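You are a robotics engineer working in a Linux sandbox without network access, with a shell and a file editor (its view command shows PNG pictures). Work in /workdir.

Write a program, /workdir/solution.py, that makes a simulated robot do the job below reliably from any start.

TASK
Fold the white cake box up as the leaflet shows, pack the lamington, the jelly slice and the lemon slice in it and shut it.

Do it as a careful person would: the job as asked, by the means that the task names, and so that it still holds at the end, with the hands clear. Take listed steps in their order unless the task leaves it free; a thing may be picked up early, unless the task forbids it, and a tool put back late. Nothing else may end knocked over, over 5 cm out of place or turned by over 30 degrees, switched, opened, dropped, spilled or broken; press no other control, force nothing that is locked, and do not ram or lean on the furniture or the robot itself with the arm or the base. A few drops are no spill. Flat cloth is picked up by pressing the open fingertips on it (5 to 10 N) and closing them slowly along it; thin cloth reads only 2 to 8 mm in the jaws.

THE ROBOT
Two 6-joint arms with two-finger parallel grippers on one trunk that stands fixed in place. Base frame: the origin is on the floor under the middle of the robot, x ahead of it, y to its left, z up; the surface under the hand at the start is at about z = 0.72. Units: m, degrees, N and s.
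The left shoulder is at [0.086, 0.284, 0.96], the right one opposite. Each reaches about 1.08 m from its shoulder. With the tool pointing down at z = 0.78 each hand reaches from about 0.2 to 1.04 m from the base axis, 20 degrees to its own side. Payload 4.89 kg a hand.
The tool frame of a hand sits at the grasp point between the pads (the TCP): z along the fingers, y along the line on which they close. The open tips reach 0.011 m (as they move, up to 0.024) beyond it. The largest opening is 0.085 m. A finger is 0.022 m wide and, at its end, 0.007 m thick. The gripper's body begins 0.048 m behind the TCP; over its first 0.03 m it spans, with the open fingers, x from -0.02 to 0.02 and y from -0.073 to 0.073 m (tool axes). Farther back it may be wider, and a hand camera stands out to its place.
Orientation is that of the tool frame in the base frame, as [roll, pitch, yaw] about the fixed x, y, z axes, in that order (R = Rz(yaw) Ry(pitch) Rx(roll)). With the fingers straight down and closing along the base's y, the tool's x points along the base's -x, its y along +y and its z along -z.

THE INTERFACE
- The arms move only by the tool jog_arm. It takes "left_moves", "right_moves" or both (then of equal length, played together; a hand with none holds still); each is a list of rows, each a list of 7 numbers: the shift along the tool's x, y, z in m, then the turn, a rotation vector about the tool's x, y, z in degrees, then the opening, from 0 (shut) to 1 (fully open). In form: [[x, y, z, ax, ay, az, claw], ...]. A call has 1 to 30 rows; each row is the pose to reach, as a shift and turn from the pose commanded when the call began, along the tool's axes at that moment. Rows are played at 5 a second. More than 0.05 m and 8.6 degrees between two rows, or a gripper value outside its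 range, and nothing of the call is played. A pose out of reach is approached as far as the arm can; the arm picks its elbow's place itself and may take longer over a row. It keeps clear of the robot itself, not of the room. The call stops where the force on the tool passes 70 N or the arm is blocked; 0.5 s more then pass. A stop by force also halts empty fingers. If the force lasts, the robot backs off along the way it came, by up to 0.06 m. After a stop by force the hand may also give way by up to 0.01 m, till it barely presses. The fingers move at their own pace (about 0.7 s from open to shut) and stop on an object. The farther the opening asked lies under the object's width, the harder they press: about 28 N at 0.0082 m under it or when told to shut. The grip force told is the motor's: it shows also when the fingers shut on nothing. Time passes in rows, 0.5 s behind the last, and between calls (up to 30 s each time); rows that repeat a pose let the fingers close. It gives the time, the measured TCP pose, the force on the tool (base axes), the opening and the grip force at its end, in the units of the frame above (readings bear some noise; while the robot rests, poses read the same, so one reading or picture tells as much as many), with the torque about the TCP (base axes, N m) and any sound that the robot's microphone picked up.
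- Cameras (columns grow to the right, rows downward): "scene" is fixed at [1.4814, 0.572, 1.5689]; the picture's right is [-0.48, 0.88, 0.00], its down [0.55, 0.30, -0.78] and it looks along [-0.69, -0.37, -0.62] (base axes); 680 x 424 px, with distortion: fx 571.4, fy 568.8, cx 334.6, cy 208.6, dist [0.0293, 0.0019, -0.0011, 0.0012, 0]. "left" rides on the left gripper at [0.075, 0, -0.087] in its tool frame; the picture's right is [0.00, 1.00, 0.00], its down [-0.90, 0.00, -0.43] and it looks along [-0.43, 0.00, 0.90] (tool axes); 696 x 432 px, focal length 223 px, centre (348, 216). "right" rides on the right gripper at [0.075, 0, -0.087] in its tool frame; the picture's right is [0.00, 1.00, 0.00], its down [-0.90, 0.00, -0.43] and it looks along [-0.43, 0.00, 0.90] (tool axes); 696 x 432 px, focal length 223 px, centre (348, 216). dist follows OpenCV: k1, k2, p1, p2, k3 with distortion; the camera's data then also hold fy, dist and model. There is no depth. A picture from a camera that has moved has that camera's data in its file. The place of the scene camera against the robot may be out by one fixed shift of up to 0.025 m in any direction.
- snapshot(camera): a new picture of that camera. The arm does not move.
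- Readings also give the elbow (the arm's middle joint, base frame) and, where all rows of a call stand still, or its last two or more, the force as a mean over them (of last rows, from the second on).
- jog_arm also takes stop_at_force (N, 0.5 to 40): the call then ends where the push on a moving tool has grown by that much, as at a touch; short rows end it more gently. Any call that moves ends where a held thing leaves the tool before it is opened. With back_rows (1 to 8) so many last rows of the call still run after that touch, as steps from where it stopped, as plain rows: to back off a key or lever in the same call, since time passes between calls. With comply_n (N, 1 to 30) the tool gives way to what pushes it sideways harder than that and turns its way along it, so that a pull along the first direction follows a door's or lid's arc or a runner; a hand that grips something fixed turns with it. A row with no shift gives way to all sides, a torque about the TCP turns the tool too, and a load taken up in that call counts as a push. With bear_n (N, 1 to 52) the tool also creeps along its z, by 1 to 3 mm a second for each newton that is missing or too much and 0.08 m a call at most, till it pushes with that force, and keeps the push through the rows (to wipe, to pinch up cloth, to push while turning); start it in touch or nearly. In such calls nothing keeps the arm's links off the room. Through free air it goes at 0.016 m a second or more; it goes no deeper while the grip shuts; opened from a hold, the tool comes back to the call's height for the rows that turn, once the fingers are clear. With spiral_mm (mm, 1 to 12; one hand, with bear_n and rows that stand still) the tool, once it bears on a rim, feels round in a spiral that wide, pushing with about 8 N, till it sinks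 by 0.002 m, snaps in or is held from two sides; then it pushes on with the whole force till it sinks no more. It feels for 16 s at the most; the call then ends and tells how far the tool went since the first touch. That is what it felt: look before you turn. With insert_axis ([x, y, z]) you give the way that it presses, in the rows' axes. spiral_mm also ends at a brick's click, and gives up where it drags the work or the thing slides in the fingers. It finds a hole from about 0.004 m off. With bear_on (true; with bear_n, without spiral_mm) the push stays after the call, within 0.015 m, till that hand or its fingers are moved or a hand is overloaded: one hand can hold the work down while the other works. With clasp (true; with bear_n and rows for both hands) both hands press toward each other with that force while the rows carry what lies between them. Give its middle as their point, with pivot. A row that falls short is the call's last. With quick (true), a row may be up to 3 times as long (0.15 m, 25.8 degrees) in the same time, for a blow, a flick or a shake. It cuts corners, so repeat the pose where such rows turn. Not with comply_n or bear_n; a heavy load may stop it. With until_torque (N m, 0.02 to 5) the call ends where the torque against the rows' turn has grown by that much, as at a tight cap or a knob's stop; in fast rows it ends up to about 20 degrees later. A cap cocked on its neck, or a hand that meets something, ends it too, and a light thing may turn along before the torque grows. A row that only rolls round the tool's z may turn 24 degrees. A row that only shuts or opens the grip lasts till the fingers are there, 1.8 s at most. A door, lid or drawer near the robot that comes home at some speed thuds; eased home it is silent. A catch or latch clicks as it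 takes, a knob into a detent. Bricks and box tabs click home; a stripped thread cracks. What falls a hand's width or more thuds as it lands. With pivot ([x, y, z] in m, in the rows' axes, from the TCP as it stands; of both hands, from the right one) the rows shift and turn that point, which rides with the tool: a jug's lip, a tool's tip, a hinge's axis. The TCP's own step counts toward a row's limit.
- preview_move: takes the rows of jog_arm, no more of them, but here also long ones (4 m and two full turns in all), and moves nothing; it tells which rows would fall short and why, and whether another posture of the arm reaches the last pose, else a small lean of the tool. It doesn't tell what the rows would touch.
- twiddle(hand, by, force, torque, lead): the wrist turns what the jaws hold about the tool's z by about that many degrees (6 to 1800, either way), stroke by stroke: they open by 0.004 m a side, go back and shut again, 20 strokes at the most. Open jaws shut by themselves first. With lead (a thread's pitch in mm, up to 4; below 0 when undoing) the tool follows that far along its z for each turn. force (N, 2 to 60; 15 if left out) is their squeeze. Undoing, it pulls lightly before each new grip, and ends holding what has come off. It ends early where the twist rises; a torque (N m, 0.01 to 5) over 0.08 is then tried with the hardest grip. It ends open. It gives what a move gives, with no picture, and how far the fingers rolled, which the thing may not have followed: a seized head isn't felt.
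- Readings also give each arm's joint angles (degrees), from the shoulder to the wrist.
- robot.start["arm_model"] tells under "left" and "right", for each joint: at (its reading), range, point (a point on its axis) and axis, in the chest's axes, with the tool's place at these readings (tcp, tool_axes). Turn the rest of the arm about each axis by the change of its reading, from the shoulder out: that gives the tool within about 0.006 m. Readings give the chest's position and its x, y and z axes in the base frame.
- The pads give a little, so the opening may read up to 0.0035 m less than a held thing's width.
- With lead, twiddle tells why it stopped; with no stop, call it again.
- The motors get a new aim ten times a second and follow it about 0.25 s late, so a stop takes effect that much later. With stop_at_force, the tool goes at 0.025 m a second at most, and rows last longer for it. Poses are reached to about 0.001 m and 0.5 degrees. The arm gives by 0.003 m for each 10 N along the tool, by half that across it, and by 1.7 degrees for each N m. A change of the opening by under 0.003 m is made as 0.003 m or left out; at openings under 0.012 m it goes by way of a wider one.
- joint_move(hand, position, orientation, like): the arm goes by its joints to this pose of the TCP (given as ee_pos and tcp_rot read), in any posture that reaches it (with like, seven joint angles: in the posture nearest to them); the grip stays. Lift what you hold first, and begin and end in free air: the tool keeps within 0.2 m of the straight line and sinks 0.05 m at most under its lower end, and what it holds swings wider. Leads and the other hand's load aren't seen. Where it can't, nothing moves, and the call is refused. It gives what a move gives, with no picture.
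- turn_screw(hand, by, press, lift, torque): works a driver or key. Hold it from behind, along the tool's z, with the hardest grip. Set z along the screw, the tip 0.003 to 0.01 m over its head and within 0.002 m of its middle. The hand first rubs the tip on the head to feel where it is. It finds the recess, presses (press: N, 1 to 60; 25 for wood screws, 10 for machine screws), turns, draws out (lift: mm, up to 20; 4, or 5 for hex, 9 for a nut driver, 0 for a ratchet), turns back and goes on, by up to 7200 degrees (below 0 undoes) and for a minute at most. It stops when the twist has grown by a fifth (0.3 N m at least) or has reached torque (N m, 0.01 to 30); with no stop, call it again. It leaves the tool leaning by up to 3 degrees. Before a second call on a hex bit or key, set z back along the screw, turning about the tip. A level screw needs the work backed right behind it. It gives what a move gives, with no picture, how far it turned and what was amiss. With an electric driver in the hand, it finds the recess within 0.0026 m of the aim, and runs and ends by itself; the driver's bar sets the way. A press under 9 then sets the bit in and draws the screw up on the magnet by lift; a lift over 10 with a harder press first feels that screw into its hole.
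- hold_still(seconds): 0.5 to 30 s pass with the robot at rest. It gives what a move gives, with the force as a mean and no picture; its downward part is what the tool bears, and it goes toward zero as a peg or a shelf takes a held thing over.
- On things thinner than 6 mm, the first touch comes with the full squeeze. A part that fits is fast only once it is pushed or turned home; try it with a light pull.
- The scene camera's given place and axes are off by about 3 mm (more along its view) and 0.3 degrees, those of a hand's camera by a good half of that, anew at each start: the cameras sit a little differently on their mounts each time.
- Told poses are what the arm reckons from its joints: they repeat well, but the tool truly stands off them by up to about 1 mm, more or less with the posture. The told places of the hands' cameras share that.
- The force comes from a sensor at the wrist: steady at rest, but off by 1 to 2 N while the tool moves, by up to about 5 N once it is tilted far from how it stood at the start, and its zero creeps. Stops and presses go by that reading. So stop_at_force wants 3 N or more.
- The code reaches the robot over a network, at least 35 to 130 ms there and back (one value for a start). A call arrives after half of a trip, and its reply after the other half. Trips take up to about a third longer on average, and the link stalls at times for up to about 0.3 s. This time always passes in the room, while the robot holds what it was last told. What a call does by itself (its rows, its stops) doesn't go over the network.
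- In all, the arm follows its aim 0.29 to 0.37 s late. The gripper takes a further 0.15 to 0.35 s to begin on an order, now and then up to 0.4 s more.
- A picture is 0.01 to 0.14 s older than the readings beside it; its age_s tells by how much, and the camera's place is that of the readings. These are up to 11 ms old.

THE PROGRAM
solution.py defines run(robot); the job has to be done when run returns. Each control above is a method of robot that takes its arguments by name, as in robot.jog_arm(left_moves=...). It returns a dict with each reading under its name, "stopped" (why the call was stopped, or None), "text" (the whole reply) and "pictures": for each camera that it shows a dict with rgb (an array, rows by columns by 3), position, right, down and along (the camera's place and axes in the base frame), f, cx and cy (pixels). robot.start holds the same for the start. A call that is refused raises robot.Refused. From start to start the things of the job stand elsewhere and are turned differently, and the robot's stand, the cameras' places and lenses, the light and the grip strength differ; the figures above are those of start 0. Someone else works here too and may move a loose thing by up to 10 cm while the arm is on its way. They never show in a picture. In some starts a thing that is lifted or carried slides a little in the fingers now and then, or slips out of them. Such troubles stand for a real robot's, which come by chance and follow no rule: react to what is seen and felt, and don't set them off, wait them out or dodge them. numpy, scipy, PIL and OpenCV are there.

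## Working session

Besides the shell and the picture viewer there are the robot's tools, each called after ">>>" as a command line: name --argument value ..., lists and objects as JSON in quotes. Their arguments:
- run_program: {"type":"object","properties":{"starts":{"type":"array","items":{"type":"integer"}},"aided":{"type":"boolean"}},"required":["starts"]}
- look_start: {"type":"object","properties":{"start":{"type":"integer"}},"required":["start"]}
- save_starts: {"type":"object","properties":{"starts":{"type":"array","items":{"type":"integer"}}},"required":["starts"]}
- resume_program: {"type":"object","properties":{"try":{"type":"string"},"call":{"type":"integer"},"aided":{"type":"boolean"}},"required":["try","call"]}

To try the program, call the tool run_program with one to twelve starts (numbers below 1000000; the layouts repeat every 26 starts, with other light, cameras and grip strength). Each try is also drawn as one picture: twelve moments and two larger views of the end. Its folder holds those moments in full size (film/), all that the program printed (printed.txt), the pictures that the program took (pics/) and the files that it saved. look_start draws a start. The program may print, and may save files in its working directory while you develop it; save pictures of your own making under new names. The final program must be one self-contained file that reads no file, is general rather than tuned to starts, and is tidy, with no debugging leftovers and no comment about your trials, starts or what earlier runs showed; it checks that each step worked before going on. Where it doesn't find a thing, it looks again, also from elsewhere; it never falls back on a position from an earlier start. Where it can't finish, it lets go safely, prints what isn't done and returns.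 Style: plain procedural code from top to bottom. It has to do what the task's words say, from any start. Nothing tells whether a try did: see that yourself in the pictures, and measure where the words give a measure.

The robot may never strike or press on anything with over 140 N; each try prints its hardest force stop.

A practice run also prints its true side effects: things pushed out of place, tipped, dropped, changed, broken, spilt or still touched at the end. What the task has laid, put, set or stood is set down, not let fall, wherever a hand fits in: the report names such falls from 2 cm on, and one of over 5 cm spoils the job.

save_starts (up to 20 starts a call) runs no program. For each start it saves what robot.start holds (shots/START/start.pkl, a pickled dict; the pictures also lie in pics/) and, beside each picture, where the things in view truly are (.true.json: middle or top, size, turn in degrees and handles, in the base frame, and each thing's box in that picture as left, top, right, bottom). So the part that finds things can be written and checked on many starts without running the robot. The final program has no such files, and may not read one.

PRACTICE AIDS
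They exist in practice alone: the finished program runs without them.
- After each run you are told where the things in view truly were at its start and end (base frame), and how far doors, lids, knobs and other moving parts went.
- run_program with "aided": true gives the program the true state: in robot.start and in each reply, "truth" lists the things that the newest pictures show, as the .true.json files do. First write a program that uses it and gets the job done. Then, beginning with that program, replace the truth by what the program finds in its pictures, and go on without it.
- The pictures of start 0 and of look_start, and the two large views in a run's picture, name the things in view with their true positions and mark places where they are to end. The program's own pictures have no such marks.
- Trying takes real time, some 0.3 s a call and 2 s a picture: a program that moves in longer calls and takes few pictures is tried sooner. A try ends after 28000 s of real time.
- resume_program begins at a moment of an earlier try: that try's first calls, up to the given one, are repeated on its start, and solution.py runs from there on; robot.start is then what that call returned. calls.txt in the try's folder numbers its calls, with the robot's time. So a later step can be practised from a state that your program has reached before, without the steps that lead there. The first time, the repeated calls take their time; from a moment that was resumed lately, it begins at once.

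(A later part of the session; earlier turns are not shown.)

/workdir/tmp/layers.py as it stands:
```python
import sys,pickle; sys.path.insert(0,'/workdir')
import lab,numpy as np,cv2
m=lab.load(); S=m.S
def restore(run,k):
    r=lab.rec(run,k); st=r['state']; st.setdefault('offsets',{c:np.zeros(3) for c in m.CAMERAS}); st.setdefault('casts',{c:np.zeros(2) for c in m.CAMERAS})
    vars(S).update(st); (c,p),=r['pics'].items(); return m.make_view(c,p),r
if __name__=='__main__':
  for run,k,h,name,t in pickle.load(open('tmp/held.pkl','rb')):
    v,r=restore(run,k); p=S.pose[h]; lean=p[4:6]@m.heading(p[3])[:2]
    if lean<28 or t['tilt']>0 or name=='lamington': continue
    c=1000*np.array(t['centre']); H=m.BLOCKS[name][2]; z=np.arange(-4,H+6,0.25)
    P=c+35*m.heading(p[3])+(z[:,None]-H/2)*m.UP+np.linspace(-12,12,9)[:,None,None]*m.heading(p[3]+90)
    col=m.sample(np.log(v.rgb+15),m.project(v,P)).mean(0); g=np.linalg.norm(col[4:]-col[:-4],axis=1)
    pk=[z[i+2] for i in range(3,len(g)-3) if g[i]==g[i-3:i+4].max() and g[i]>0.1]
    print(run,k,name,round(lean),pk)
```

```bash
cd /workdir && ls && wc -l parts/*.py && cat parts/f_pack.py
```

```text
__pycache__
crop.py
ed.py
exp.py
fake.py
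final.py
lab.py
lib0.py
mk.sh
mont.py
parts
pics
res.sh
runs
shots
solution.py
start0
tmp
world.py
   138 parts/a_head.py
   316 parts/b_arm.py
    85 parts/c_box.py
   297 parts/d_eyes.py
   150 parts/d_things.py
   232 parts/d_view.py
    58 parts/dev.py
     1 parts/dev_model.py
    38 parts/dev_truth.py
   342 parts/e_fold.py
   101 parts/f_lid.py
   199 parts/f_pack.py
   121 parts/f_room.py
   100 parts/f_zmain.py
  2178 total


# ---------------------------------------------------------------- the cakes

CAKE_WIDTH = BLOCKS[CAKES[0]][1]
NOTCH = 3.1         # the least step that the fingers make
GRIPS = CAKE_WIDTH - np.array([1.1, 1.9, 2.7, 3.5])     # gaps to try in turn; a deeper bite dents a cake
CAKE_LEANS, CAKE_SKEWS = range(-48, 49, 6), range(-40, 41, 10)
# The fingers need room beside each cake, so the first goes crosswise and the others side by side behind it.
SLOTS = dict(zip(CAKES, ([(31, 0, 90), (31, 28, 90), (31, -28, 90)], [(-34, 31, 0)], [(-34, -31, 0)])))
ANY_SLOT = [(a, b, 0) for a in (-34, 0, 34) for b in range(-48, 49, 12)]
ANY_SLOT += [(b, a, 90) for a, b, _ in ANY_SLOT]


def cake_span(skew):
    """The gap at which pads that stand this much askew touch a cake."""
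    return CAKE_WIDTH / cosd(skew) + 22 * np.abs(np.tan(np.radians(skew)))


def astride(hand, places, base, skews, slack, touched):
    """Poses with the fingers astride a cake at one of these places, with their lean, skew, room and place."""
    number, flip, skew, lean = np.array(list(itertools.product(range(len(places)), (0, 180), skews, CAKE_LEANS))).T
    places = np.array(places)[number]
    yaw = places[:, 2] + flip + skew
    ahead = np.stack([cosd(yaw), sind(yaw), 0 * yaw], 1)
    tips = places * [1, 1, 0] + np.outer(base + 6 + 11 * np.abs(sind(lean)), UP) - 10 * sind(lean)[:, None] * ahead
    poses = pose_at(tips, yaw, lean[:, None] * ahead, CAKE_WIDTH / JAW, place=(0, 0, 0))
    poses[:, 6] = np.minimum((cake_span(skew) + slack) / JAW, 1)
    arm = arm_spheres(hand, np.stack([poses, raised(poses, 120)], 1).reshape(-1, 7))
    room = np.min([room_clearance(arm, touched), clearance(arm, standing_card()) + 8, clearance(arm, packed_cakes()) + 3], 0)
    return SimpleNamespace(poses=poses, leans=lean, skews=skew, room=room.reshape(-1, 2).min(1), places=places)


def packed_cakes():
    """A search tree of the tops of the cakes in the box."""
    tops = [to_base(to_base(block_top(name), place) - S.table * UP) for name, place in S.packed.items()]
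    return cKDTree(np.vstack(tops)) if tops else None


def best_transfer(name, picks, slots, enough):
    """The best way of taking a cake to one of these slots (in the box frame), as far as they are free."""
    frame = (*to_base((-2, 0, 0))[:2], S.box[2])
    places = np.array([(*to_base((x, y, 0), frame)[:2], frame[2] + yaw) for x, y, yaw in slots])
    if S.packed:
        places = places[packed_cakes().query(placed(block_top(name), places))[0].min(1) > 7]
    best = SimpleNamespace(score=-1000)
    for hand, pick in picks.items():
        if len(places) and pick.room.max() > -6:
            drop = astride(hand, places, CARD + 1, (0,), 7, ())
            tilt = np.abs(pick.leans[:, None] - drop.leans)
            ease = pick.room.clip(max=20) + 3 * pick.room.clip(max=0) - 0.1 * np.abs(pick.leans) - 0.4 * np.abs(pick.skews)
            score = 4 + drop.room.clip(max=7) + (ease[:, None] - 0.4 * tilt if enough == np.inf else 0)
            score = np.where((pick.room[:, None] > -6) & (drop.room > 0) & (tilt < 25), score, -1000)
            i, j = np.unravel_index(score.argmax(), score.shape)
            if score[i, j] > best.score:
                best = SimpleNamespace(score=score[i, j], name=name, hand=hand, pick=pick.poses[i], drop=drop.poses[j],
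                                       slot=drop.places[j], lean=pick.leans[i], skew=pick.skews[i])
    return best


def packing_plan(_, enough=np.inf):
    """How to take the next cake and where to set it down, in a layout that suits all the cakes left; None if there is none."""
    names = [name for name in CAKES if name not in S.packed]
    picks = {name: {hand: astride(hand, [S.blocks[name][0]], S.blocks[name][1], CAKE_SKEWS, 14, (name, "board")) for hand in HANDS}
             for name in names}
    plans = []
    for turn in range(0, 360, 90):
        slots = {name: [(*(turn_about(UP, turn) @ [x, y, 0])[:2], yaw + turn) for x, y, yaw in SLOTS[name]] for name in names}
        layout = [best_transfer(name, picks[name], slots[name], enough) for name in names]
        layout[0].score = min(transfer.score for transfer in layout)
        plans.append(layout[0])
    best = max(plans, key=lambda plan: plan.score)
    if best.score == -1000 and S.packed:
        best = best_transfer(names[0], picks[names[0]], ANY_SLOT, enough)
    return best if best.score > -1000 else None


def with_gap(pose, gap):
    return np.array([*pose[:6], gap / JAW])


def grip_force(hand):
    """The force with which the fingers press; on a cake it is so small that it takes a few readings to tell."""
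    forces = []
    for _ in range(5):
        dwell(0.5)
        forces.append(S.last[hand + "_gripper_force"])
    note("  grip", gap_of(hand), forces)
    return np.mean(forces)


def holds_cake(hand):
    return grip_force(hand) > 0.3


def take_cake(hand, name, pick, skew):
    """Come down astride a cake and close on it, each time from a notch wider and a little tighter, till it is held."""
    glide([{hand: drawn_back(pick, 55)}], speed=20.0)
    if stroke(hand, [pick], step=4.0, stop_at_force=4):
        raise Failed(f"the fingers met something at the {name}")
    for gap in np.arange(GRIPS[0] + 2 * NOTCH, cake_span(skew) + 4, NOTCH)[::-1]:
        stroke(hand, [with_gap(pick, gap)] * 3)
    for gap in GRIPS:
        stroke(hand, [with_gap(pick, gap + NOTCH)] * 3)
        stroke(hand, [with_gap(pick, gap)] * 3)
        felt = grip_force(hand)
        if felt > 1.2:
            break
    if felt < 0.4:
        raise Failed(f"the {name} was not between the fingers")
    S.carrier = hand
    del S.obstacles[name]


def carry(hand, goal, lean):
    """Lift the cake no higher than the card on its way asks, and bring it over the goal."""
    card = standing_card()
    way = np.linspace(S.pose[hand][:2], goal[:2], 20)
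    near = np.linalg.norm(card.data[:, None, :2] - way, axis=2).min(1) < 70
    height = max(card.data[near, 2].max(initial=0) - S.table, WALL + CARD) + 45 + 20 * abs(sind(lean))
    for _ in range(5):
        try:
            glide([{hand: overhead(hand, S.pose[hand], height)}], speed=20.0)
            travel({hand: [*raised(goal, height)[:6], S.pose[hand][6]]}, height, speed=25.0)
            arrived = True
        except Loose:
            arrived = False
        if not holds_cake(hand):
            raise Failed("the cake slipped out of the fingers")
        if arrived:
            return
    raise Failed("the cake does not sit safely in the fingers")


def set_down(hand, pose):
    """Lower the cake and let go of it, unless it meets something on the way."""
    grip = S.pose[hand][6]
    stroke(hand, [[*raised(pose, S.pose[hand][2] - S.table)[:6], grip]])
    for above, step in ((10, 4.0), (0, 2.0)):
        stopped = stroke(hand, [[*pose[:6] + [0, 0, above, 0, 0, 0], grip]], step, stop_at_force=5)
        if stopped:
            break
    note("  set down", stopped, force(hand), S.pose[hand][2] - pose[2])
    if S.pose[hand][2] > pose[2] + 14:
        raise Failed("the cake did not get down")
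    stroke(hand, [with_gap(S.pose[hand], max(gap_of(hand), CAKE_WIDTH - 3) + 10)] * 4)
    S.carrier = None
    glide([{hand: raised(S.pose[hand], 150)}], speed=20.0)


def count_as_packed(name):
    """Count a cake as packed if it lies on the box's floor, clear of where the wings and the flap will come down."""
    place = np.array([*to_box([*S.blocks[name][0][:2], 0])[:2], S.blocks[name][0][2] - S.box[2]])
    if np.abs(to_base(block_top(name), place)[:, :2] + [3, 0]).max() < 75:
        S.packed[name] = place
        note_obstacles()


def reach_cake(step):
    """Bring a hand over the next cake and see that it still lies there; give the plan and the pose for taking it."""
    confirmed = False
    for _ in range(5):
        plan = make_room(step)
        name, hand, planned = plan.name, plan.hand, S.blocks[plan.name][0]
        note(name, round(plan.score), hand, "slot", to_box([*plan.slot[:2], 0]).round(), "lean", plan.lean, "skew", plan.skew)
        travel({hand: overhead(hand, drawn_back(plan.pick, 100), 105), other(hand): parked(other(hand))})
        if confirmed or see_cake(name, [hand]) and apart(planned, S.blocks[name][0]) < 15:
            return plan, shifted(plan.pick, planned, S.blocks[name][0])
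        find_cakes()
        confirmed = apart(planned, S.blocks[name][0]) < 8      # other views show it where this one could not
    raise Failed(f"the {name} could not be reached")


def pack_cake(step):
    """Take the next cake gently by its long sides and set it down in the box."""
    plan, pick = reach_cake(step)
    name, hand, box = plan.name, plan.hand, S.box
    take_cake(hand, name, pick, plan.skew)
    try:
        carry(hand, plan.drop, plan.lean)
        if not (see_box(HANDS) or see_box(CAMERAS)) or apart(box, S.box) > 15:
            raise Failed("the box was not where it had been")
        set_down(hand, shifted(plan.drop, box, S.box))
    except Failed as trouble:
        print(f"{name}: {trouble}")
        if holds_cake(hand):
            carry(hand, pick, plan.lean)
            set_down(hand, pick)
        else:
            S.blocks[name] = np.array([*S.pose[hand][:2], S.blocks[name][0][2]]), 0
            clear_hands()
        find_box()
        if not find_cake(name):
            raise Failed(f"the {name} was not found") from trouble
    else:
        S.blocks[name] = plan.slot + S.box - box, CARD
        if not see_cake(name, [hand], 20, 0.6):
            find_cake(name)     # if it shows nowhere else, it lies where the fingers were felt to let go of it
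    count_as_packed(name)
```

```bash
cd /workdir && cat tmp/ef3.py && cat tmp/held.py && cat tmp/onb.py
```

```text
import sys,pickle,glob,time; sys.path.insert(0,'/workdir'); sys.path.insert(0,'/workdir/tmp')
import lab,numpy as np,cv2
from layers import m,S,restore
from types import SimpleNamespace
P=SimpleNamespace(g=2.5,prior=0.004,own=1,oth=1,extra=-1,low=1)
LOW={'lamington':0,'jelly slice':18,'lemon slice':17}
def probes(name,images,base,gap,near,width):
    length,_,height=m.BLOCKS[name]
    rows=m.outline_points(m.both_halves([(length/2,width/2),(-length/2,width/2)]),2+gap)
    edge,out=rows[:,0]+(base+height)*m.UP,rows[:,2]; res=[]
    for view,image in images:
        e=m.to_box(m.eye(view)[0],near); facing=((e-edge)*out).sum(1)>0
        inner,outer=edge.copy(),edge.copy()
        inner[facing,2]=base+LOW[name]; outer[facing,2]=base+(LOW[name] if name=='jelly slice' else 0)
        ray=edge-e; ray/=np.linalg.norm(ray,axis=1,keepdims=True)
        step=np.cross(ray,np.cross(out,m.UP)); step/=np.linalg.norm(step,axis=1,keepdims=True); step*=np.sign((step*(out-np.outer(np.where(facing,1,-1),m.UP))).sum(1))[:,None]
        w=P.own if view.camera==S.carrier else P.oth
        res.append((view,image,np.vstack([inner-gap*step,outer+gap*step]),w*np.repeat([1,-1],len(edge))/len(edge)))
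    return res
def seat(views,hand,name,lean):
    pose=S.pose[hand]; A=m.tool_axes(pose); tip=pose[:3]+A[:,2]*m.tip_reach(pose[6]); ah=m.heading(pose[3])
    c=tip+10*m.sind(lean)*ah; base=c[2]-S.table-6-11*abs(m.sind(lean)); near=np.array([c[0],c[1],pose[3]])
    al=np.arange(-24,24.1,1.0); places=near+al[:,None]*ah; best=(-9,)
    for up in np.arange(-16,6,1.5):
        sc=-P.prior*np.hypot(al,up)
        for v,im,pts,w in probes(name,[(v,v.like) for v in views],base+up,P.g,near,85*pose[6]+P.extra): sc=sc+m.sample(im,m.project(v,m.placed(pts,places)))@w
        if sc.max()>best[0]: best=(sc.max(),al[sc.argmax()],up)
    return best,np.array([*(c+best[1]*ah)[:2],S.table+base+best[2]+m.BLOCKS[name][2]/2])
def run(verbose=True):
    E=[]
    for run,k,h,name,t,vs,st in DATA:
        vars(S).update(st); p=S.pose[h]; ah=m.heading(p[3]); lean=p[4:6]@ah[:2]
        b,mid=seat(vs,h,name,lean); e=1000*np.array(t['centre'])-mid
        E.append((e@ah,e[2],b[0]))
        if verbose and (np.abs(E[-1][:2]).max()>4 or abs(b[1])>5): print(len(E)-1,run,k,name[:5],round(lean),np.array(b),np.round(E[-1],2),t['tilt'])
    E=np.array(E); N=np.array([d[3] for d in DATA]); print(vars(P))
    for n in m.CAKES: F=E[N==n]; print('   ',n[:5],'mean',F[:,:2].mean(0),'rms',np.sqrt((F[:,:2]**2).mean(0)),'max',np.abs(F[:,:2]).max(0),'score',np.round(np.percentile(F[:,2],[0,10,50]),2).tolist())
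DATA=[]
for r,k,h,name,t in pickle.load(open('tmp/held.pkl','rb')):
    v,rec=restore(r,k); v.free[:]=True; v.like=m.likeness(name,v,False); vs=[v]
    try:
        v2,rec2=restore(r,k+(1 if h=='left' else -1))
        if rec2['state']['carrier']==h and v2.camera==m.other(h): v2.like=m.likeness(name,v2,False); vs.append(v2)
    except FileNotFoundError: pass
    DATA.append((r,k,h,name,t,vs,rec['state']))
if __name__=='__main__':
    print(sum(len(d[5])==2 for d in DATA))
    for a in sys.argv[1:] or ['']:
        old=dict(vars(P)); vars(P).update(eval(f'dict({a})')); run(len(sys.argv)<3); vars(P).update(old)
# data set of held cakes: (run, keep number, hand, name, truth)
import sys,glob,pickle; sys.path.insert(0,'/workdir')
import lab,numpy as np,cv2
def held(m):
    out=[]
    for d in sorted(glob.glob('/workdir/runs/04[3-7]*')+glob.glob('/workdir/runs/05[6-9]*')+glob.glob('/workdir/runs/06*')):
        for f in sorted(glob.glob(d+'/keep*.pkl')):
            k=pickle.load(open(f,'rb')); st=k.get('state')
            if not st or not st.get('carrier') or st['carrier'] not in k['pics']: continue
            h=st['carrier']
            for t in k['truth'][h]:
                if t['name'] in m.CAKES and t['centre'][2]>0.77: out.append((d.split('/')[-1],int(f[-7:-4]),h,t['name'],t))
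    return out
if __name__=='__main__':
    m=lab.load(); H=held(m); pickle.dump(H,open('/workdir/tmp/held.pkl','wb')); ims=[]
    L=[]
    for run,k,h,name,t in H:
        r=lab.rec(run,k); p=r['state']['pose'][h]; L.append((name,p[4:6]@m.heading(p[3])[:2],run,k,r['pics'][h]['rgb']))
    for name in m.CAKES:
        s=sorted([l for l in L if l[0]==name],key=lambda l:l[1]); 
        for i in np.linspace(0,len(s)-1,6).round().astype(int):
            im=np.ascontiguousarray(s[i][4][120:350,238:458]); cv2.putText(im,f'{s[i][1]:.0f} {s[i][2][9:]}',(3,12),0,0.45,(0,255,0)); ims.append(im)
    lab.sheet(ims,6,1.05)
# on-board single hand views with truth
import sys,pickle,glob,re,os; sys.path.insert(0,'/workdir'); sys.path.insert(0,'/workdir/tmp')
import lab,numpy as np,cv2
from layers import m,S,restore
def items():
    out=[]
    for d in sorted(glob.glob('runs/04[3-7]*')+glob.glob('runs/05[6-9]*')+glob.glob('runs/06*')):
        if not os.path.exists(d+'/log.txt'): continue
        seen=set()
        for l in open(d+'/log.txt'):
            g=re.search(r'see#(\d+) (lamington|jelly slice|lemon slice) .* base (\S+) score (\S+) err',l)
            if g and (g[1],g[2]) not in seen and os.path.exists(f'{d}/keep{int(g[1]):03d}.pkl'):
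                seen.add((g[1],g[2])); k=pickle.load(open(f'{d}/keep{int(g[1]):03d}.pkl','rb')); (c,T),=k['truth'].items()
                for t in T:
                    if t['name']==g[2] and c!='scene' and t['tilt']<3 and float(g[4])>0.6: out.append((d[5:],int(g[1]),g[2],t))
    return out
def evaluate(verbose=True):
    E=[]
    for run,k,name,t,v,st in DATA:
        vars(S).update(st); c=1000*np.array(t['centre']); base=round(1000*t['foot_top_z'][0]-720); base=10 if base>7 else 3 if base>1 else 0
        place,plain=m.search_block(name,[v],base,c+[4,-7,0],20); d=c[:2]-place[:2]; ah=m.heading(t['yaw'])[:2]; ray=c-v.position
        el=np.degrees(np.arcsin(-ray[2]/np.linalg.norm(ray)))
        E.append((d@ah,d@m.heading(t['yaw']+90)[:2],(t['yaw']-place[2]+90)%180-90,plain,el))
        if verbose and (np.abs(E[-1][:3]).max()>4 or plain<0.7): print(run,k,name[:5],np.round(E[-1],2).tolist())
    E=np.array(E); N=np.array([d[2] for d in DATA])
    for n in m.CAKES:
        for tag,sel in (('steep',E[:,4]>=50),('flat ',E[:,4]<50)):
            F=E[(N==n)&sel]; print('   ',n[:5],tag,len(F),'rms',np.sqrt((F[:,:3]**2).mean(0)),'max',np.abs(F[:,:3]).max(0),'plain',np.round(np.percentile(F[:,3],[0,10,50]),2).tolist())
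DATA=[]
for r,k,name,t in items():
    v,rec=restore(r,k); DATA.append((r,k,name,t,v,rec['state']))
if __name__=='__main__': evaluate()
```

```bash
cd /workdir && cat parts/a_head.py parts/b_arm.py
```

```text
"""Fold the cake box as its leaflet shows, pack the three cakes and shut the lid.

Lengths are in mm and angles in degrees, except where the robot's own metres are converted.
The box frame has its origin on the table under the middle of the box's floor, X toward the
front wall, Y to the left of that and Z up.  A pose of a hand is the 7-vector
[x, y, z, yaw, lean_x, lean_y, grip] in the base frame: the TCP, the bearing of the side that
carries the camera, the lean of the wrist away from the vertical, and the opening (0 to 1).
"""
import itertools
import re
from types import SimpleNamespace

import cv2
import numpy as np
from scipy import optimize
from scipy.spatial import cKDTree
from scipy.spatial.transform import Rotation

HANDS = ("left", "right")
CAMERAS = (*HANDS, "scene")
UP = np.array([0.0, 0.0, 1.0])

# The blank.
CARD = 3.0          # thickness
HALF_X = 86.5       # floor, middle to the creases of the front and back walls
HALF_Y = 81.5       # floor, middle to the creases of the sides
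WALL = 53.0         # height of the walls
EAR_X = 83.0        # middle of a side to the crease of an ear
TOP = 6.8           # width of the front wall's top
INNER = 50.0        # inner wall without its tabs
LID = 163.0
LID_HALF = 77.0
WING = 44.0
FLAP = 43.0
NOSE_X = -HALF_X - WALL - LID   # crease of the flap in the flat blank

S = SimpleNamespace()   # what the program knows of the robot and the table


class Failed(Exception):
    """A step that could not be done."""


class Loose(Failed):
    """A move that the robot broke off, since it no longer felt what the fingers held."""


# ---------------------------------------------------------------- geometry

def sind(angle):
    return np.sin(np.radians(angle))


def cosd(angle):
    return np.cos(np.radians(angle))


def heading(angle):
    """The level unit vector with this bearing."""
    return np.array([cosd(angle), sind(angle), 0.0])


def bearing(vector):
    return np.degrees(np.arctan2(vector[1], vector[0]))


def turn_about(axis, angle):
    return cv2.Rodrigues(np.asarray(axis, float) * np.radians(angle))[0]


def to_base(points, place=None):
    """Points of the box frame (or of the frame at place = x, y, yaw) in the base frame."""
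    x, y, yaw = S.box if place is None else place
    return np.asarray(points, float) @ turn_about(UP, yaw).T + [x, y, S.table]


def to_box(points, place=None):
    x, y, yaw = S.box if place is None else place
    return (np.asarray(points, float) - [x, y, S.table]) @ turn_about(UP, yaw)


def other(hand):
    return HANDS[1 - HANDS.index(hand)]


def tool_axes(poses):
    """The rotation matrix of the tool for one pose or many."""
    poses = np.asarray(poses, float)
    axes = [turn_about((-lean_y, lean_x, 0), 1) @ turn_about(UP, yaw) * [1, -1, -1]
            for yaw, lean_x, lean_y in poses.reshape(-1, 7)[:, 3:6]]
    return np.reshape(axes, (*poses.shape[:-1], 3, 3))


def tip_reach(grip):
    """How far the fingertips stand beyond the TCP at this opening."""
    return np.interp(grip, [0, 0.25, 0.5, 0.75, 1], [24, 23.6, 21.6, 17.6, 11])


def pose_at(point, yaw, lean=(0, 0, 0), grip=0.0, part=(0, 0), place=None):
    """The pose that puts the fingertips on a point (or many such); point, yaw and lean are in the box frame.

    part is the spot of the fingertips that is meant, along the tool's x and y from their middle.
    """
    turn = (S.box if place is None else place)[2]
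    pose = np.zeros((*np.shape(yaw), 7))
    pose[..., 3], pose[..., 6] = np.add(yaw, turn), grip
    pose[..., 4:6] = (np.asarray(lean, float) @ turn_about(UP, turn).T)[..., :2]
    pose[..., :3] = to_base(point, place) - tool_axes(pose) @ [part[0], part[1], tip_reach(grip)]
    return pose


def raised(pose, height):
    """The same pose with the TCP this high over the table, unless it is higher already."""
    pose = np.array(pose, float)
    pose[..., 2] = np.maximum(pose[..., 2], S.table + height)
    return pose


def drawn_back(pose, distance, grip=None):
    """The same pose, this far back along the fingers, and perhaps with another opening."""
    pose = np.array(pose, float)
    pose[:3] -= distance * tool_axes(pose)[:, 2]
    pose[6] = pose[6] if grip is None else grip
    return pose


def shifted(pose, old, new):
    """A pose (or many) taken along with a thing that goes from one place to another."""
    pose, turn = np.array(pose, float), new[2] - old[2]
    pose[..., :3] = to_base(to_box(pose[..., :3], old), new)
    pose[..., 3] += turn
    pose[..., 4:6] = pose[..., 4:6] @ turn_about(UP, turn)[:2, :2].T
    return pose


def apart(old, new):
    """About how far a thing's points move between two places."""
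    return np.linalg.norm(np.subtract(new, old) * [1, 1, 2], axis=-1)


# ---------------------------------------------------------------- the arms' shape

# Spheres (x, y, z, radius) in the tool frame: the fingers shut and open, then the rigid rest.
FINGERS_SHUT = np.array([[0, 2, 12, 12], [0, 4, -6, 13], [0, 15, -25, 18], [0, 28, -45, 21], [0, 42, -65, 22]], float)
FINGERS_OPEN = np.array([[0, 46, 0, 12], [0, 48, -18, 13], [0, 55, -36, 18], [0, 54, -56, 21], [0, 50, -78, 22]], float)
HAND_BODY = np.array([[0, 0, -72, 28], [0, 12, -100, 37], [0, -12, -100, 37], [0, 0, -135, 42], [0, 0, -170, 42],
                      [0, 0, -205, 42], [0, 0, -242, 50], [0, 0, -265, 50], [82, 0, -100, 27], [52, 0, -120, 18],
                      [-46, 0, -84, 27], [-46, 0, -116, 27], [-40, 0, -178, 14]], float)
STAND = (184.0, 830.0)      # a hand keeps ahead of this x or over this z, to be clear of the beam that carries the arms
FINGER_SPHERES = 2 * len(FINGERS_SHUT)
HAND_SPHERES = FINGER_SPHERES + len(HAND_BODY)


def read_arm_model(start):
    """The link lengths and the shoulder of each arm, from the robot's own model."""
    S.arm = {}
    for hand in HANDS:
        model = start["arm_model"][hand]
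        point = 1000 * (np.array(model["point"]) @ np.array(start["chest axes"]) + start["chest position"])
        tcp = 1000 * (np.array(model["tcp"]) @ np.array(start["chest axes"]) + start["chest position"])
        across = np.array(model["axis"][1]) @ np.array(start["chest axes"])
        offsets = (point - point[0]) @ across
        flat = point - np.outer(offsets, across)
        wrist = np.array(model["axis"][5]) @ np.array(start["chest axes"])
        neck = abs((point[6] - point[5]) @ wrist)
        centre = point[5] + wrist * ((point[6] - point[5]) @ wrist)
        S.arm[hand] = SimpleNamespace(
            base=point[0], offsets=offsets, neck=neck, tool=np.linalg.norm(tcp - centre),
            upper=np.linalg.norm(flat[3] - flat[1]), fore=np.linalg.norm(flat[4] - flat[3]))


def arm_spheres(hand, poses):
    """Spheres that cover the arm at each pose, the wrist's roll, and the reach that is left."""
    arm = S.arm[hand]
    poses = np.atleast_2d(poses)
    axes = tool_axes(poses)
    x, z = axes[:, :, 0], axes[:, :, 2]
    centre = poses[:, :3] - arm.tool * z
    span = centre - arm.base
    radius = np.maximum(np.hypot(span[:, 0], span[:, 1]), 1.2 * abs(arm.offsets[5]))
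    swing = np.arctan2(span[:, 1], span[:, 0]) - np.arcsin(arm.offsets[5] / radius)
    ahead = np.stack([np.cos(swing), np.sin(swing), 0 * swing], 1)
    across = np.cross(UP, ahead)
    neck = np.cross(z, across)
    neck /= np.linalg.norm(neck, axis=1, keepdims=True)
    knuckle = centre - arm.neck * neck
    wrist = knuckle + (arm.offsets[4] - arm.offsets[5]) * across
    roll = np.degrees(np.arctan2(np.sum(np.cross(neck, x) * z, 1), -np.sum(neck * x, 1)))
    out, high = np.sum((wrist - arm.base) * ahead, 1), wrist[:, 2] - arm.base[2]
    stretch = np.hypot(out, high)
    rise = np.arctan2(high, out) + np.arccos(np.clip(
        (arm.upper ** 2 + stretch ** 2 - arm.fore ** 2) / (2 * arm.upper * stretch), -1, 1))
    elbow = arm.base + arm.upper * (np.cos(rise)[:, None] * ahead + np.sin(rise)[:, None] * UP)
    grip = poses[:, 6, None, None]
    fingers = FINGERS_SHUT * (1 - grip) + FINGERS_OPEN * grip
    local = np.concatenate([fingers, fingers * [1, -1, 1, 1], np.broadcast_to(HAND_BODY, (len(poses), *HAND_BODY.shape))], 1)
    centres = [poses[:, None, :3] + np.einsum("nij,nkj->nki", axes, local[:, :, :3])]
    radii = list(local[0, :, 3])
    outward = np.sign(arm.offsets[4] - arm.offsets[5]) * across
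    for a, b, count, size in ((centre, knuckle - 20 * neck, 4, 52), (knuckle, wrist + 20 * outward, 5, 53),
                              (wrist, elbow + arm.offsets[3] * across, 9, 55),
                              (elbow + arm.offsets[1] * across, arm.base + arm.offsets[1] * across, 7, 72)):
        share = np.linspace(0, 1, count)[None, :, None]
        centres.append(a[:, None] * (1 - share) + b[:, None] * share)
        radii += [size] * count
    spare = np.minimum(arm.upper + arm.fore - stretch, stretch - 180)
    return SimpleNamespace(centres=np.concatenate(centres, 1), radii=np.array(radii), roll=roll,
                           spare=spare, swing=np.degrees(swing))


def unwound(hand, path):
    """The path with its yaw written so that plain interpolation keeps the wrist's roll in range."""
    path = np.array(path, float, ndmin=2)
    arm = arm_spheres(hand, path)
    path[:, 3] += 360 * np.round((arm.swing + 180 + arm.roll - path[:, 3]) / 360)
    return path


def room_clearance(arm, touched=()):
    """At each pose, the room of an arm from its limits and the things about; fingers that are down need table under them."""
    tips = arm.centres[:, [0, len(FINGERS_SHUT)]]
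    room = [4 * (171 - np.abs(arm.roll)), arm.spare - 8,
            (arm.centres[:, FINGER_SPHERES:, 2] - arm.radii[FINGER_SPHERES:]).min(1) - S.table - 10,
            ((arm.centres[..., ::2] - STAND).max(2) - arm.radii)[:, :HAND_SPHERES].min(1),
            np.where(tips[..., 2] < S.table + 20, on_table(tips) - 10, 100).min(1)]
    return np.min(room + [clearance(arm, tree) for name, tree in S.obstacles.items() if name not in touched], 0)


def path_clearance(arm):
    """The same along a path, on which the wrist cannot roll through its stop."""
    return np.where(np.abs(np.diff(arm.roll, prepend=arm.roll[0])) > 180, -100.0, room_clearance(arm))


def clearance(arm, tree, first=0):
    """At each pose, the room between an arm (from this sphere on) and the points of a search tree."""
    if tree is None:
        return np.full(len(arm.centres), 100.0)
    distance = tree.query(arm.centres[:, first:], distance_upper_bound=100)[0]
    return (np.minimum(distance, 100) - arm.radii[first:]).min(1)


def mutual_clearance(one, two):
    """At each pose, the room between two arms; one of them may stand still."""
    distance = np.linalg.norm(one.centres[:, :, None] - two.centres[:, None], axis=3)
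    return (distance - one.radii[:, None] - two.radii).min((1, 2))


def filled(path, step=25.0, turn=12.0):
    """The path with poses put in, so that no two lie farther apart than this."""
    path = np.array(path, float, ndmin=2)
    rows = [path[0]]
    for a, b in zip(path, path[1:]):
        count = int(np.ceil(max(np.linalg.norm(b[:3] - a[:3]) / step, np.linalg.norm(b[3:6] - a[3:6]) / turn, 1)))
        rows += [a + (b - a) * k / count for k in range(1, count + 1)]
    return np.array(rows)


# ---------------------------------------------------------------- moving

def measured_pose(hand):
    axes = Rotation.from_euler("xyz", S.last[hand + "_tcp_rot"], degrees=True).as_matrix()
    hinge = np.cross(UP, -axes[:, 2])
    tilt = np.degrees(np.arctan2(np.linalg.norm(hinge), -axes[2, 2]))
    hinge /= max(np.linalg.norm(hinge), 1e-9)
    yaw = bearing(turn_about(hinge, -tilt) @ axes[:, 0])
    position = 1000 * np.array(S.last[hand + "_ee_pos"]) + S.offsets[hand]
    return unwound(hand, [*position, yaw, hinge[1] * tilt, -hinge[0] * tilt, S.pose[hand][6]])[0]


def fingertip(hand, part=(0, 0)):
    """Where the fingertips are, in the box frame."""
    pose = measured_pose(hand)
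    return to_box(pose[:3] + tool_axes(pose) @ [part[0], part[1], tip_reach(pose[6])])


def gap_of(hand):
    return 1000 * S.last[hand + "_width"]


def force(hand):
    """The force on the tool, in the axes of the box."""
    return np.array(S.last[hand + "_force"]) @ turn_about(UP, S.box[2])


def play(rows, **options):
    """Play rows of poses, given for one hand or both; tell why the robot stopped, if it did, and note in which row."""
    count = max(len(poses) for poses in rows.values())
    rows = {hand: np.array([*poses, *[poses[-1]] * (count - len(poses))]) for hand, poses in rows.items()}
    for chunk in np.array_split(np.arange(count), int(np.ceil(count / 30))):
        moves = {}
        for hand, poses in rows.items():
            axes = tool_axes(S.pose[hand])
            shifts = (poses[chunk, :3] - S.pose[hand][:3]) @ axes / 1000
            turns = Rotation.from_matrix(axes.T @ tool_axes(poses[chunk])).as_rotvec(degrees=True)
            moves[hand + "_moves"] = np.column_stack([shifts, turns, np.clip(poses[chunk, 6], 0, 1)]).tolist()
        try:
            S.last = S.robot.jog_arm(**moves, **options)
        except S.robot.Refused as refusal:
            raise Failed(f"a move was refused: {refusal}")
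        trace()
        stopped = S.last["stopped"]
        row = re.search(r"row (\d+)", stopped or "")
        S.row = chunk[:int(row[1])][-1] if row else chunk[-1]
        for hand, poses in rows.items():
            S.pose[hand] = poses[S.row].copy()
            if stopped or "bear_n" in options:
                S.pose[hand] = measured_pose(hand)
        short = [hand for hand in rows if f"{hand} hand out of reach" in S.last["text"]]
        for hand in short:
            if np.linalg.norm(measured_pose(hand)[:3] - S.pose[hand][:3]) > 2:
                S.pose[hand], stopped = measured_pose(hand), stopped or "out of reach"
        if stopped:
            return stopped
    return None


def glide_rows(start, goal, speed):
    """Rows from start to goal (for any number of hands) that speed up and slow down gently."""
    need = max(max(np.linalg.norm(goal[hand][:3] - start[hand][:3]) / speed,
                   np.linalg.norm(goal[hand][3:6] - start[hand][3:6]) / 8.0) for hand in goal)
    ramp = np.array([0.2, 0.5, 0.8])
    for count in itertools.count(2):
        pace = np.minimum(np.r_[ramp, np.ones(count)][:count], np.r_[ramp, np.ones(count)][:count][::-1])
        if pace.sum() >= need:
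            break
    share = (np.cumsum(pace) / pace.sum())[:, None]
    return {hand: start[hand] * (1 - share) + goal[hand] * share for hand in goal}


def glide(legs, speed=42.0):
    """Move through free air, in straight legs; each leg gives the goal of one hand or both."""
    hands = [hand for hand in HANDS if any(hand in leg for leg in legs)]
    now = {hand: S.pose[hand] for hand in hands}
    calls = [{hand: [] for hand in hands}]
    for leg in legs:
        goal = {hand: unwound(hand, leg[hand])[0] if hand in leg else now[hand] for hand in hands}
        if all(np.abs(goal[hand] - now[hand]).max() < 0.01 for hand in hands):
            continue
        rows = glide_rows(now, goal, speed)
        if len(calls[-1][hands[0]]) + len(rows[hands[0]]) > 30:
            calls.append({hand: [] for hand in hands})
        for hand in hands:
            calls[-1][hand] += list(rows[hand])
        now = goal
    for rows in calls:
        stopped = hands and rows[hands[0]] and play(rows)
        if stopped:
            raise (Loose if "left the tool" in stopped else Failed)("a hand was stopped on its way: " + stopped)


def stroke(hand, path, step=5.0, **options):
    """Follow a path of poses at an even, slow pace; card that turns between the fingers is no reason to stop."""
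    rows = filled([S.pose[hand], *unwound(hand, path)], step, 7.0)[1:]
    for _ in range(8):
        stopped = play({hand: rows}, **options)
        if not stopped or "left the tool" not in stopped:
            break
        rows = filled([S.pose[hand], *rows[S.row:]], step, 7.0)[1:]
    if stopped and "stop_at_force" not in options:
        raise Failed("a hand was stopped at work: " + stopped)
    return stopped


def resync(hands=HANDS):
    """In free air: take over the measured pose where a push has left the commanded one unknown."""
    for hand in hands:
        pose = measured_pose(hand)
        if np.linalg.norm(pose[:3] - S.pose[hand][:3]) > 1.5 or np.linalg.norm(pose[3:6] - S.pose[hand][3:6]) > 0.8:
            S.pose[hand] = pose


def arms_along(start, legs):
    """The spheres of both arms all along a route."""
    now, poses = dict(start), {hand: [] for hand in HANDS}
    for leg in legs:
        goal = {**now, **leg}
        count = 1 + max(len(filled([now[hand], goal[hand]])) for hand in HANDS)
        for hand in HANDS:
            poses[hand] += list(np.linspace(now[hand], goal[hand], count))
        now = goal
    return [arm_spheres(hand, np.array(poses[hand])) for hand in HANDS]


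def route_dip(start, legs, margin=20.0):
    """How much tighter than the margin a route gets, apart from leaving a tight start or nearing a tight end."""
    arms, card = arms_along(start, legs), standing_card()
    room = np.minimum([mutual_clearance(*arms), *(path_clearance(arm) for arm in arms),
                       *(clearance(arm, card) + 10 for arm in arms)], margin)
    level = np.minimum(np.maximum.accumulate(room, 1), np.maximum.accumulate(room[:, ::-1], 1)[:, ::-1])
    return (level - room).max()


def parked(hand, height=330.0):
    """A pose high up on the hand's own side, out of the other's way."""
    side = np.sign(S.arm[hand].base[1])
    return unwound(hand, [520, side * 330, S.table + height, 180, 0, 0, S.pose[hand][6]])[0]


def overhead(hand, pose, height):
    """The pose raised to this height, and drawn toward the shoulder where it would be out of reach up there."""
    pose = raised(pose, height)
    short = 30 - arm_spheres(hand, pose).spare[0]
    if short > 0 and pose[0] > 450:
        pose[:3] += 1.1 * short * heading(bearing(S.arm[hand].base - pose[:3]))
    return pose


def routes(start, goals, low):
    """Ways to these goals, the low and simple ones first; a hand without a goal stays where it is."""
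    for height in (*low, S.over, S.over + 100, max(S.over + 150, 380)):
        lifted = {hand: overhead(hand, start[hand], height) for hand in goals}
        above = {hand: overhead(hand, goals[hand], height) for hand in goals}
        yield [lifted, above, goals]
        for a, b in (HANDS, HANDS[::-1]) if len(goals) == 2 else ():
            yield [lifted, {a: above[a]}, {b: above[b]}, goals]


def stagings(goals):
    """Orders in which to reach these goals: at once, one hand after the other, or by way of the parking places."""
    yield [goals]
    for count in range(len(goals) + 1):
        for aside, order in itertools.product(itertools.permutations(goals, count), itertools.permutations(goals)):
            yield [{hand: parked(hand)} for hand in aside] + [{hand: goals[hand]} for hand in order]


def least_tight(options):
    """The first of these (dip, route) that has room enough, or else the least tight."""
    best = (np.inf, None)
    for option in options:
        best = min(best, option, key=lambda entry: entry[0])
        if best[0] < 5:
            break
    return best


def route_through(stages, low):
    start, legs = dict(S.pose), []
    for goals in stages:
        legs += least_tight((route_dip(start, route), route) for route in routes(start, goals, low))[1]
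        start.update(goals)
    return route_dip(S.pose, legs), legs


def travel(goals, *low, speed=42.0):
    """Bring one hand or both to these poses, over the box and clear of each other and the leaflet."""
    resync(goals)
    goals = {hand: unwound(hand, goal)[0] for hand, goal in goals.items()}
    dip, route = least_tight(route_through(stages, low) for stages in stagings(goals))
    if dip > 5 or len(route) > 4:
        note("travel dip", dip, len(route))
    if dip > 18:
        raise Failed("no free way for the hands")
    glide(route, speed)
    resync(goals)
```

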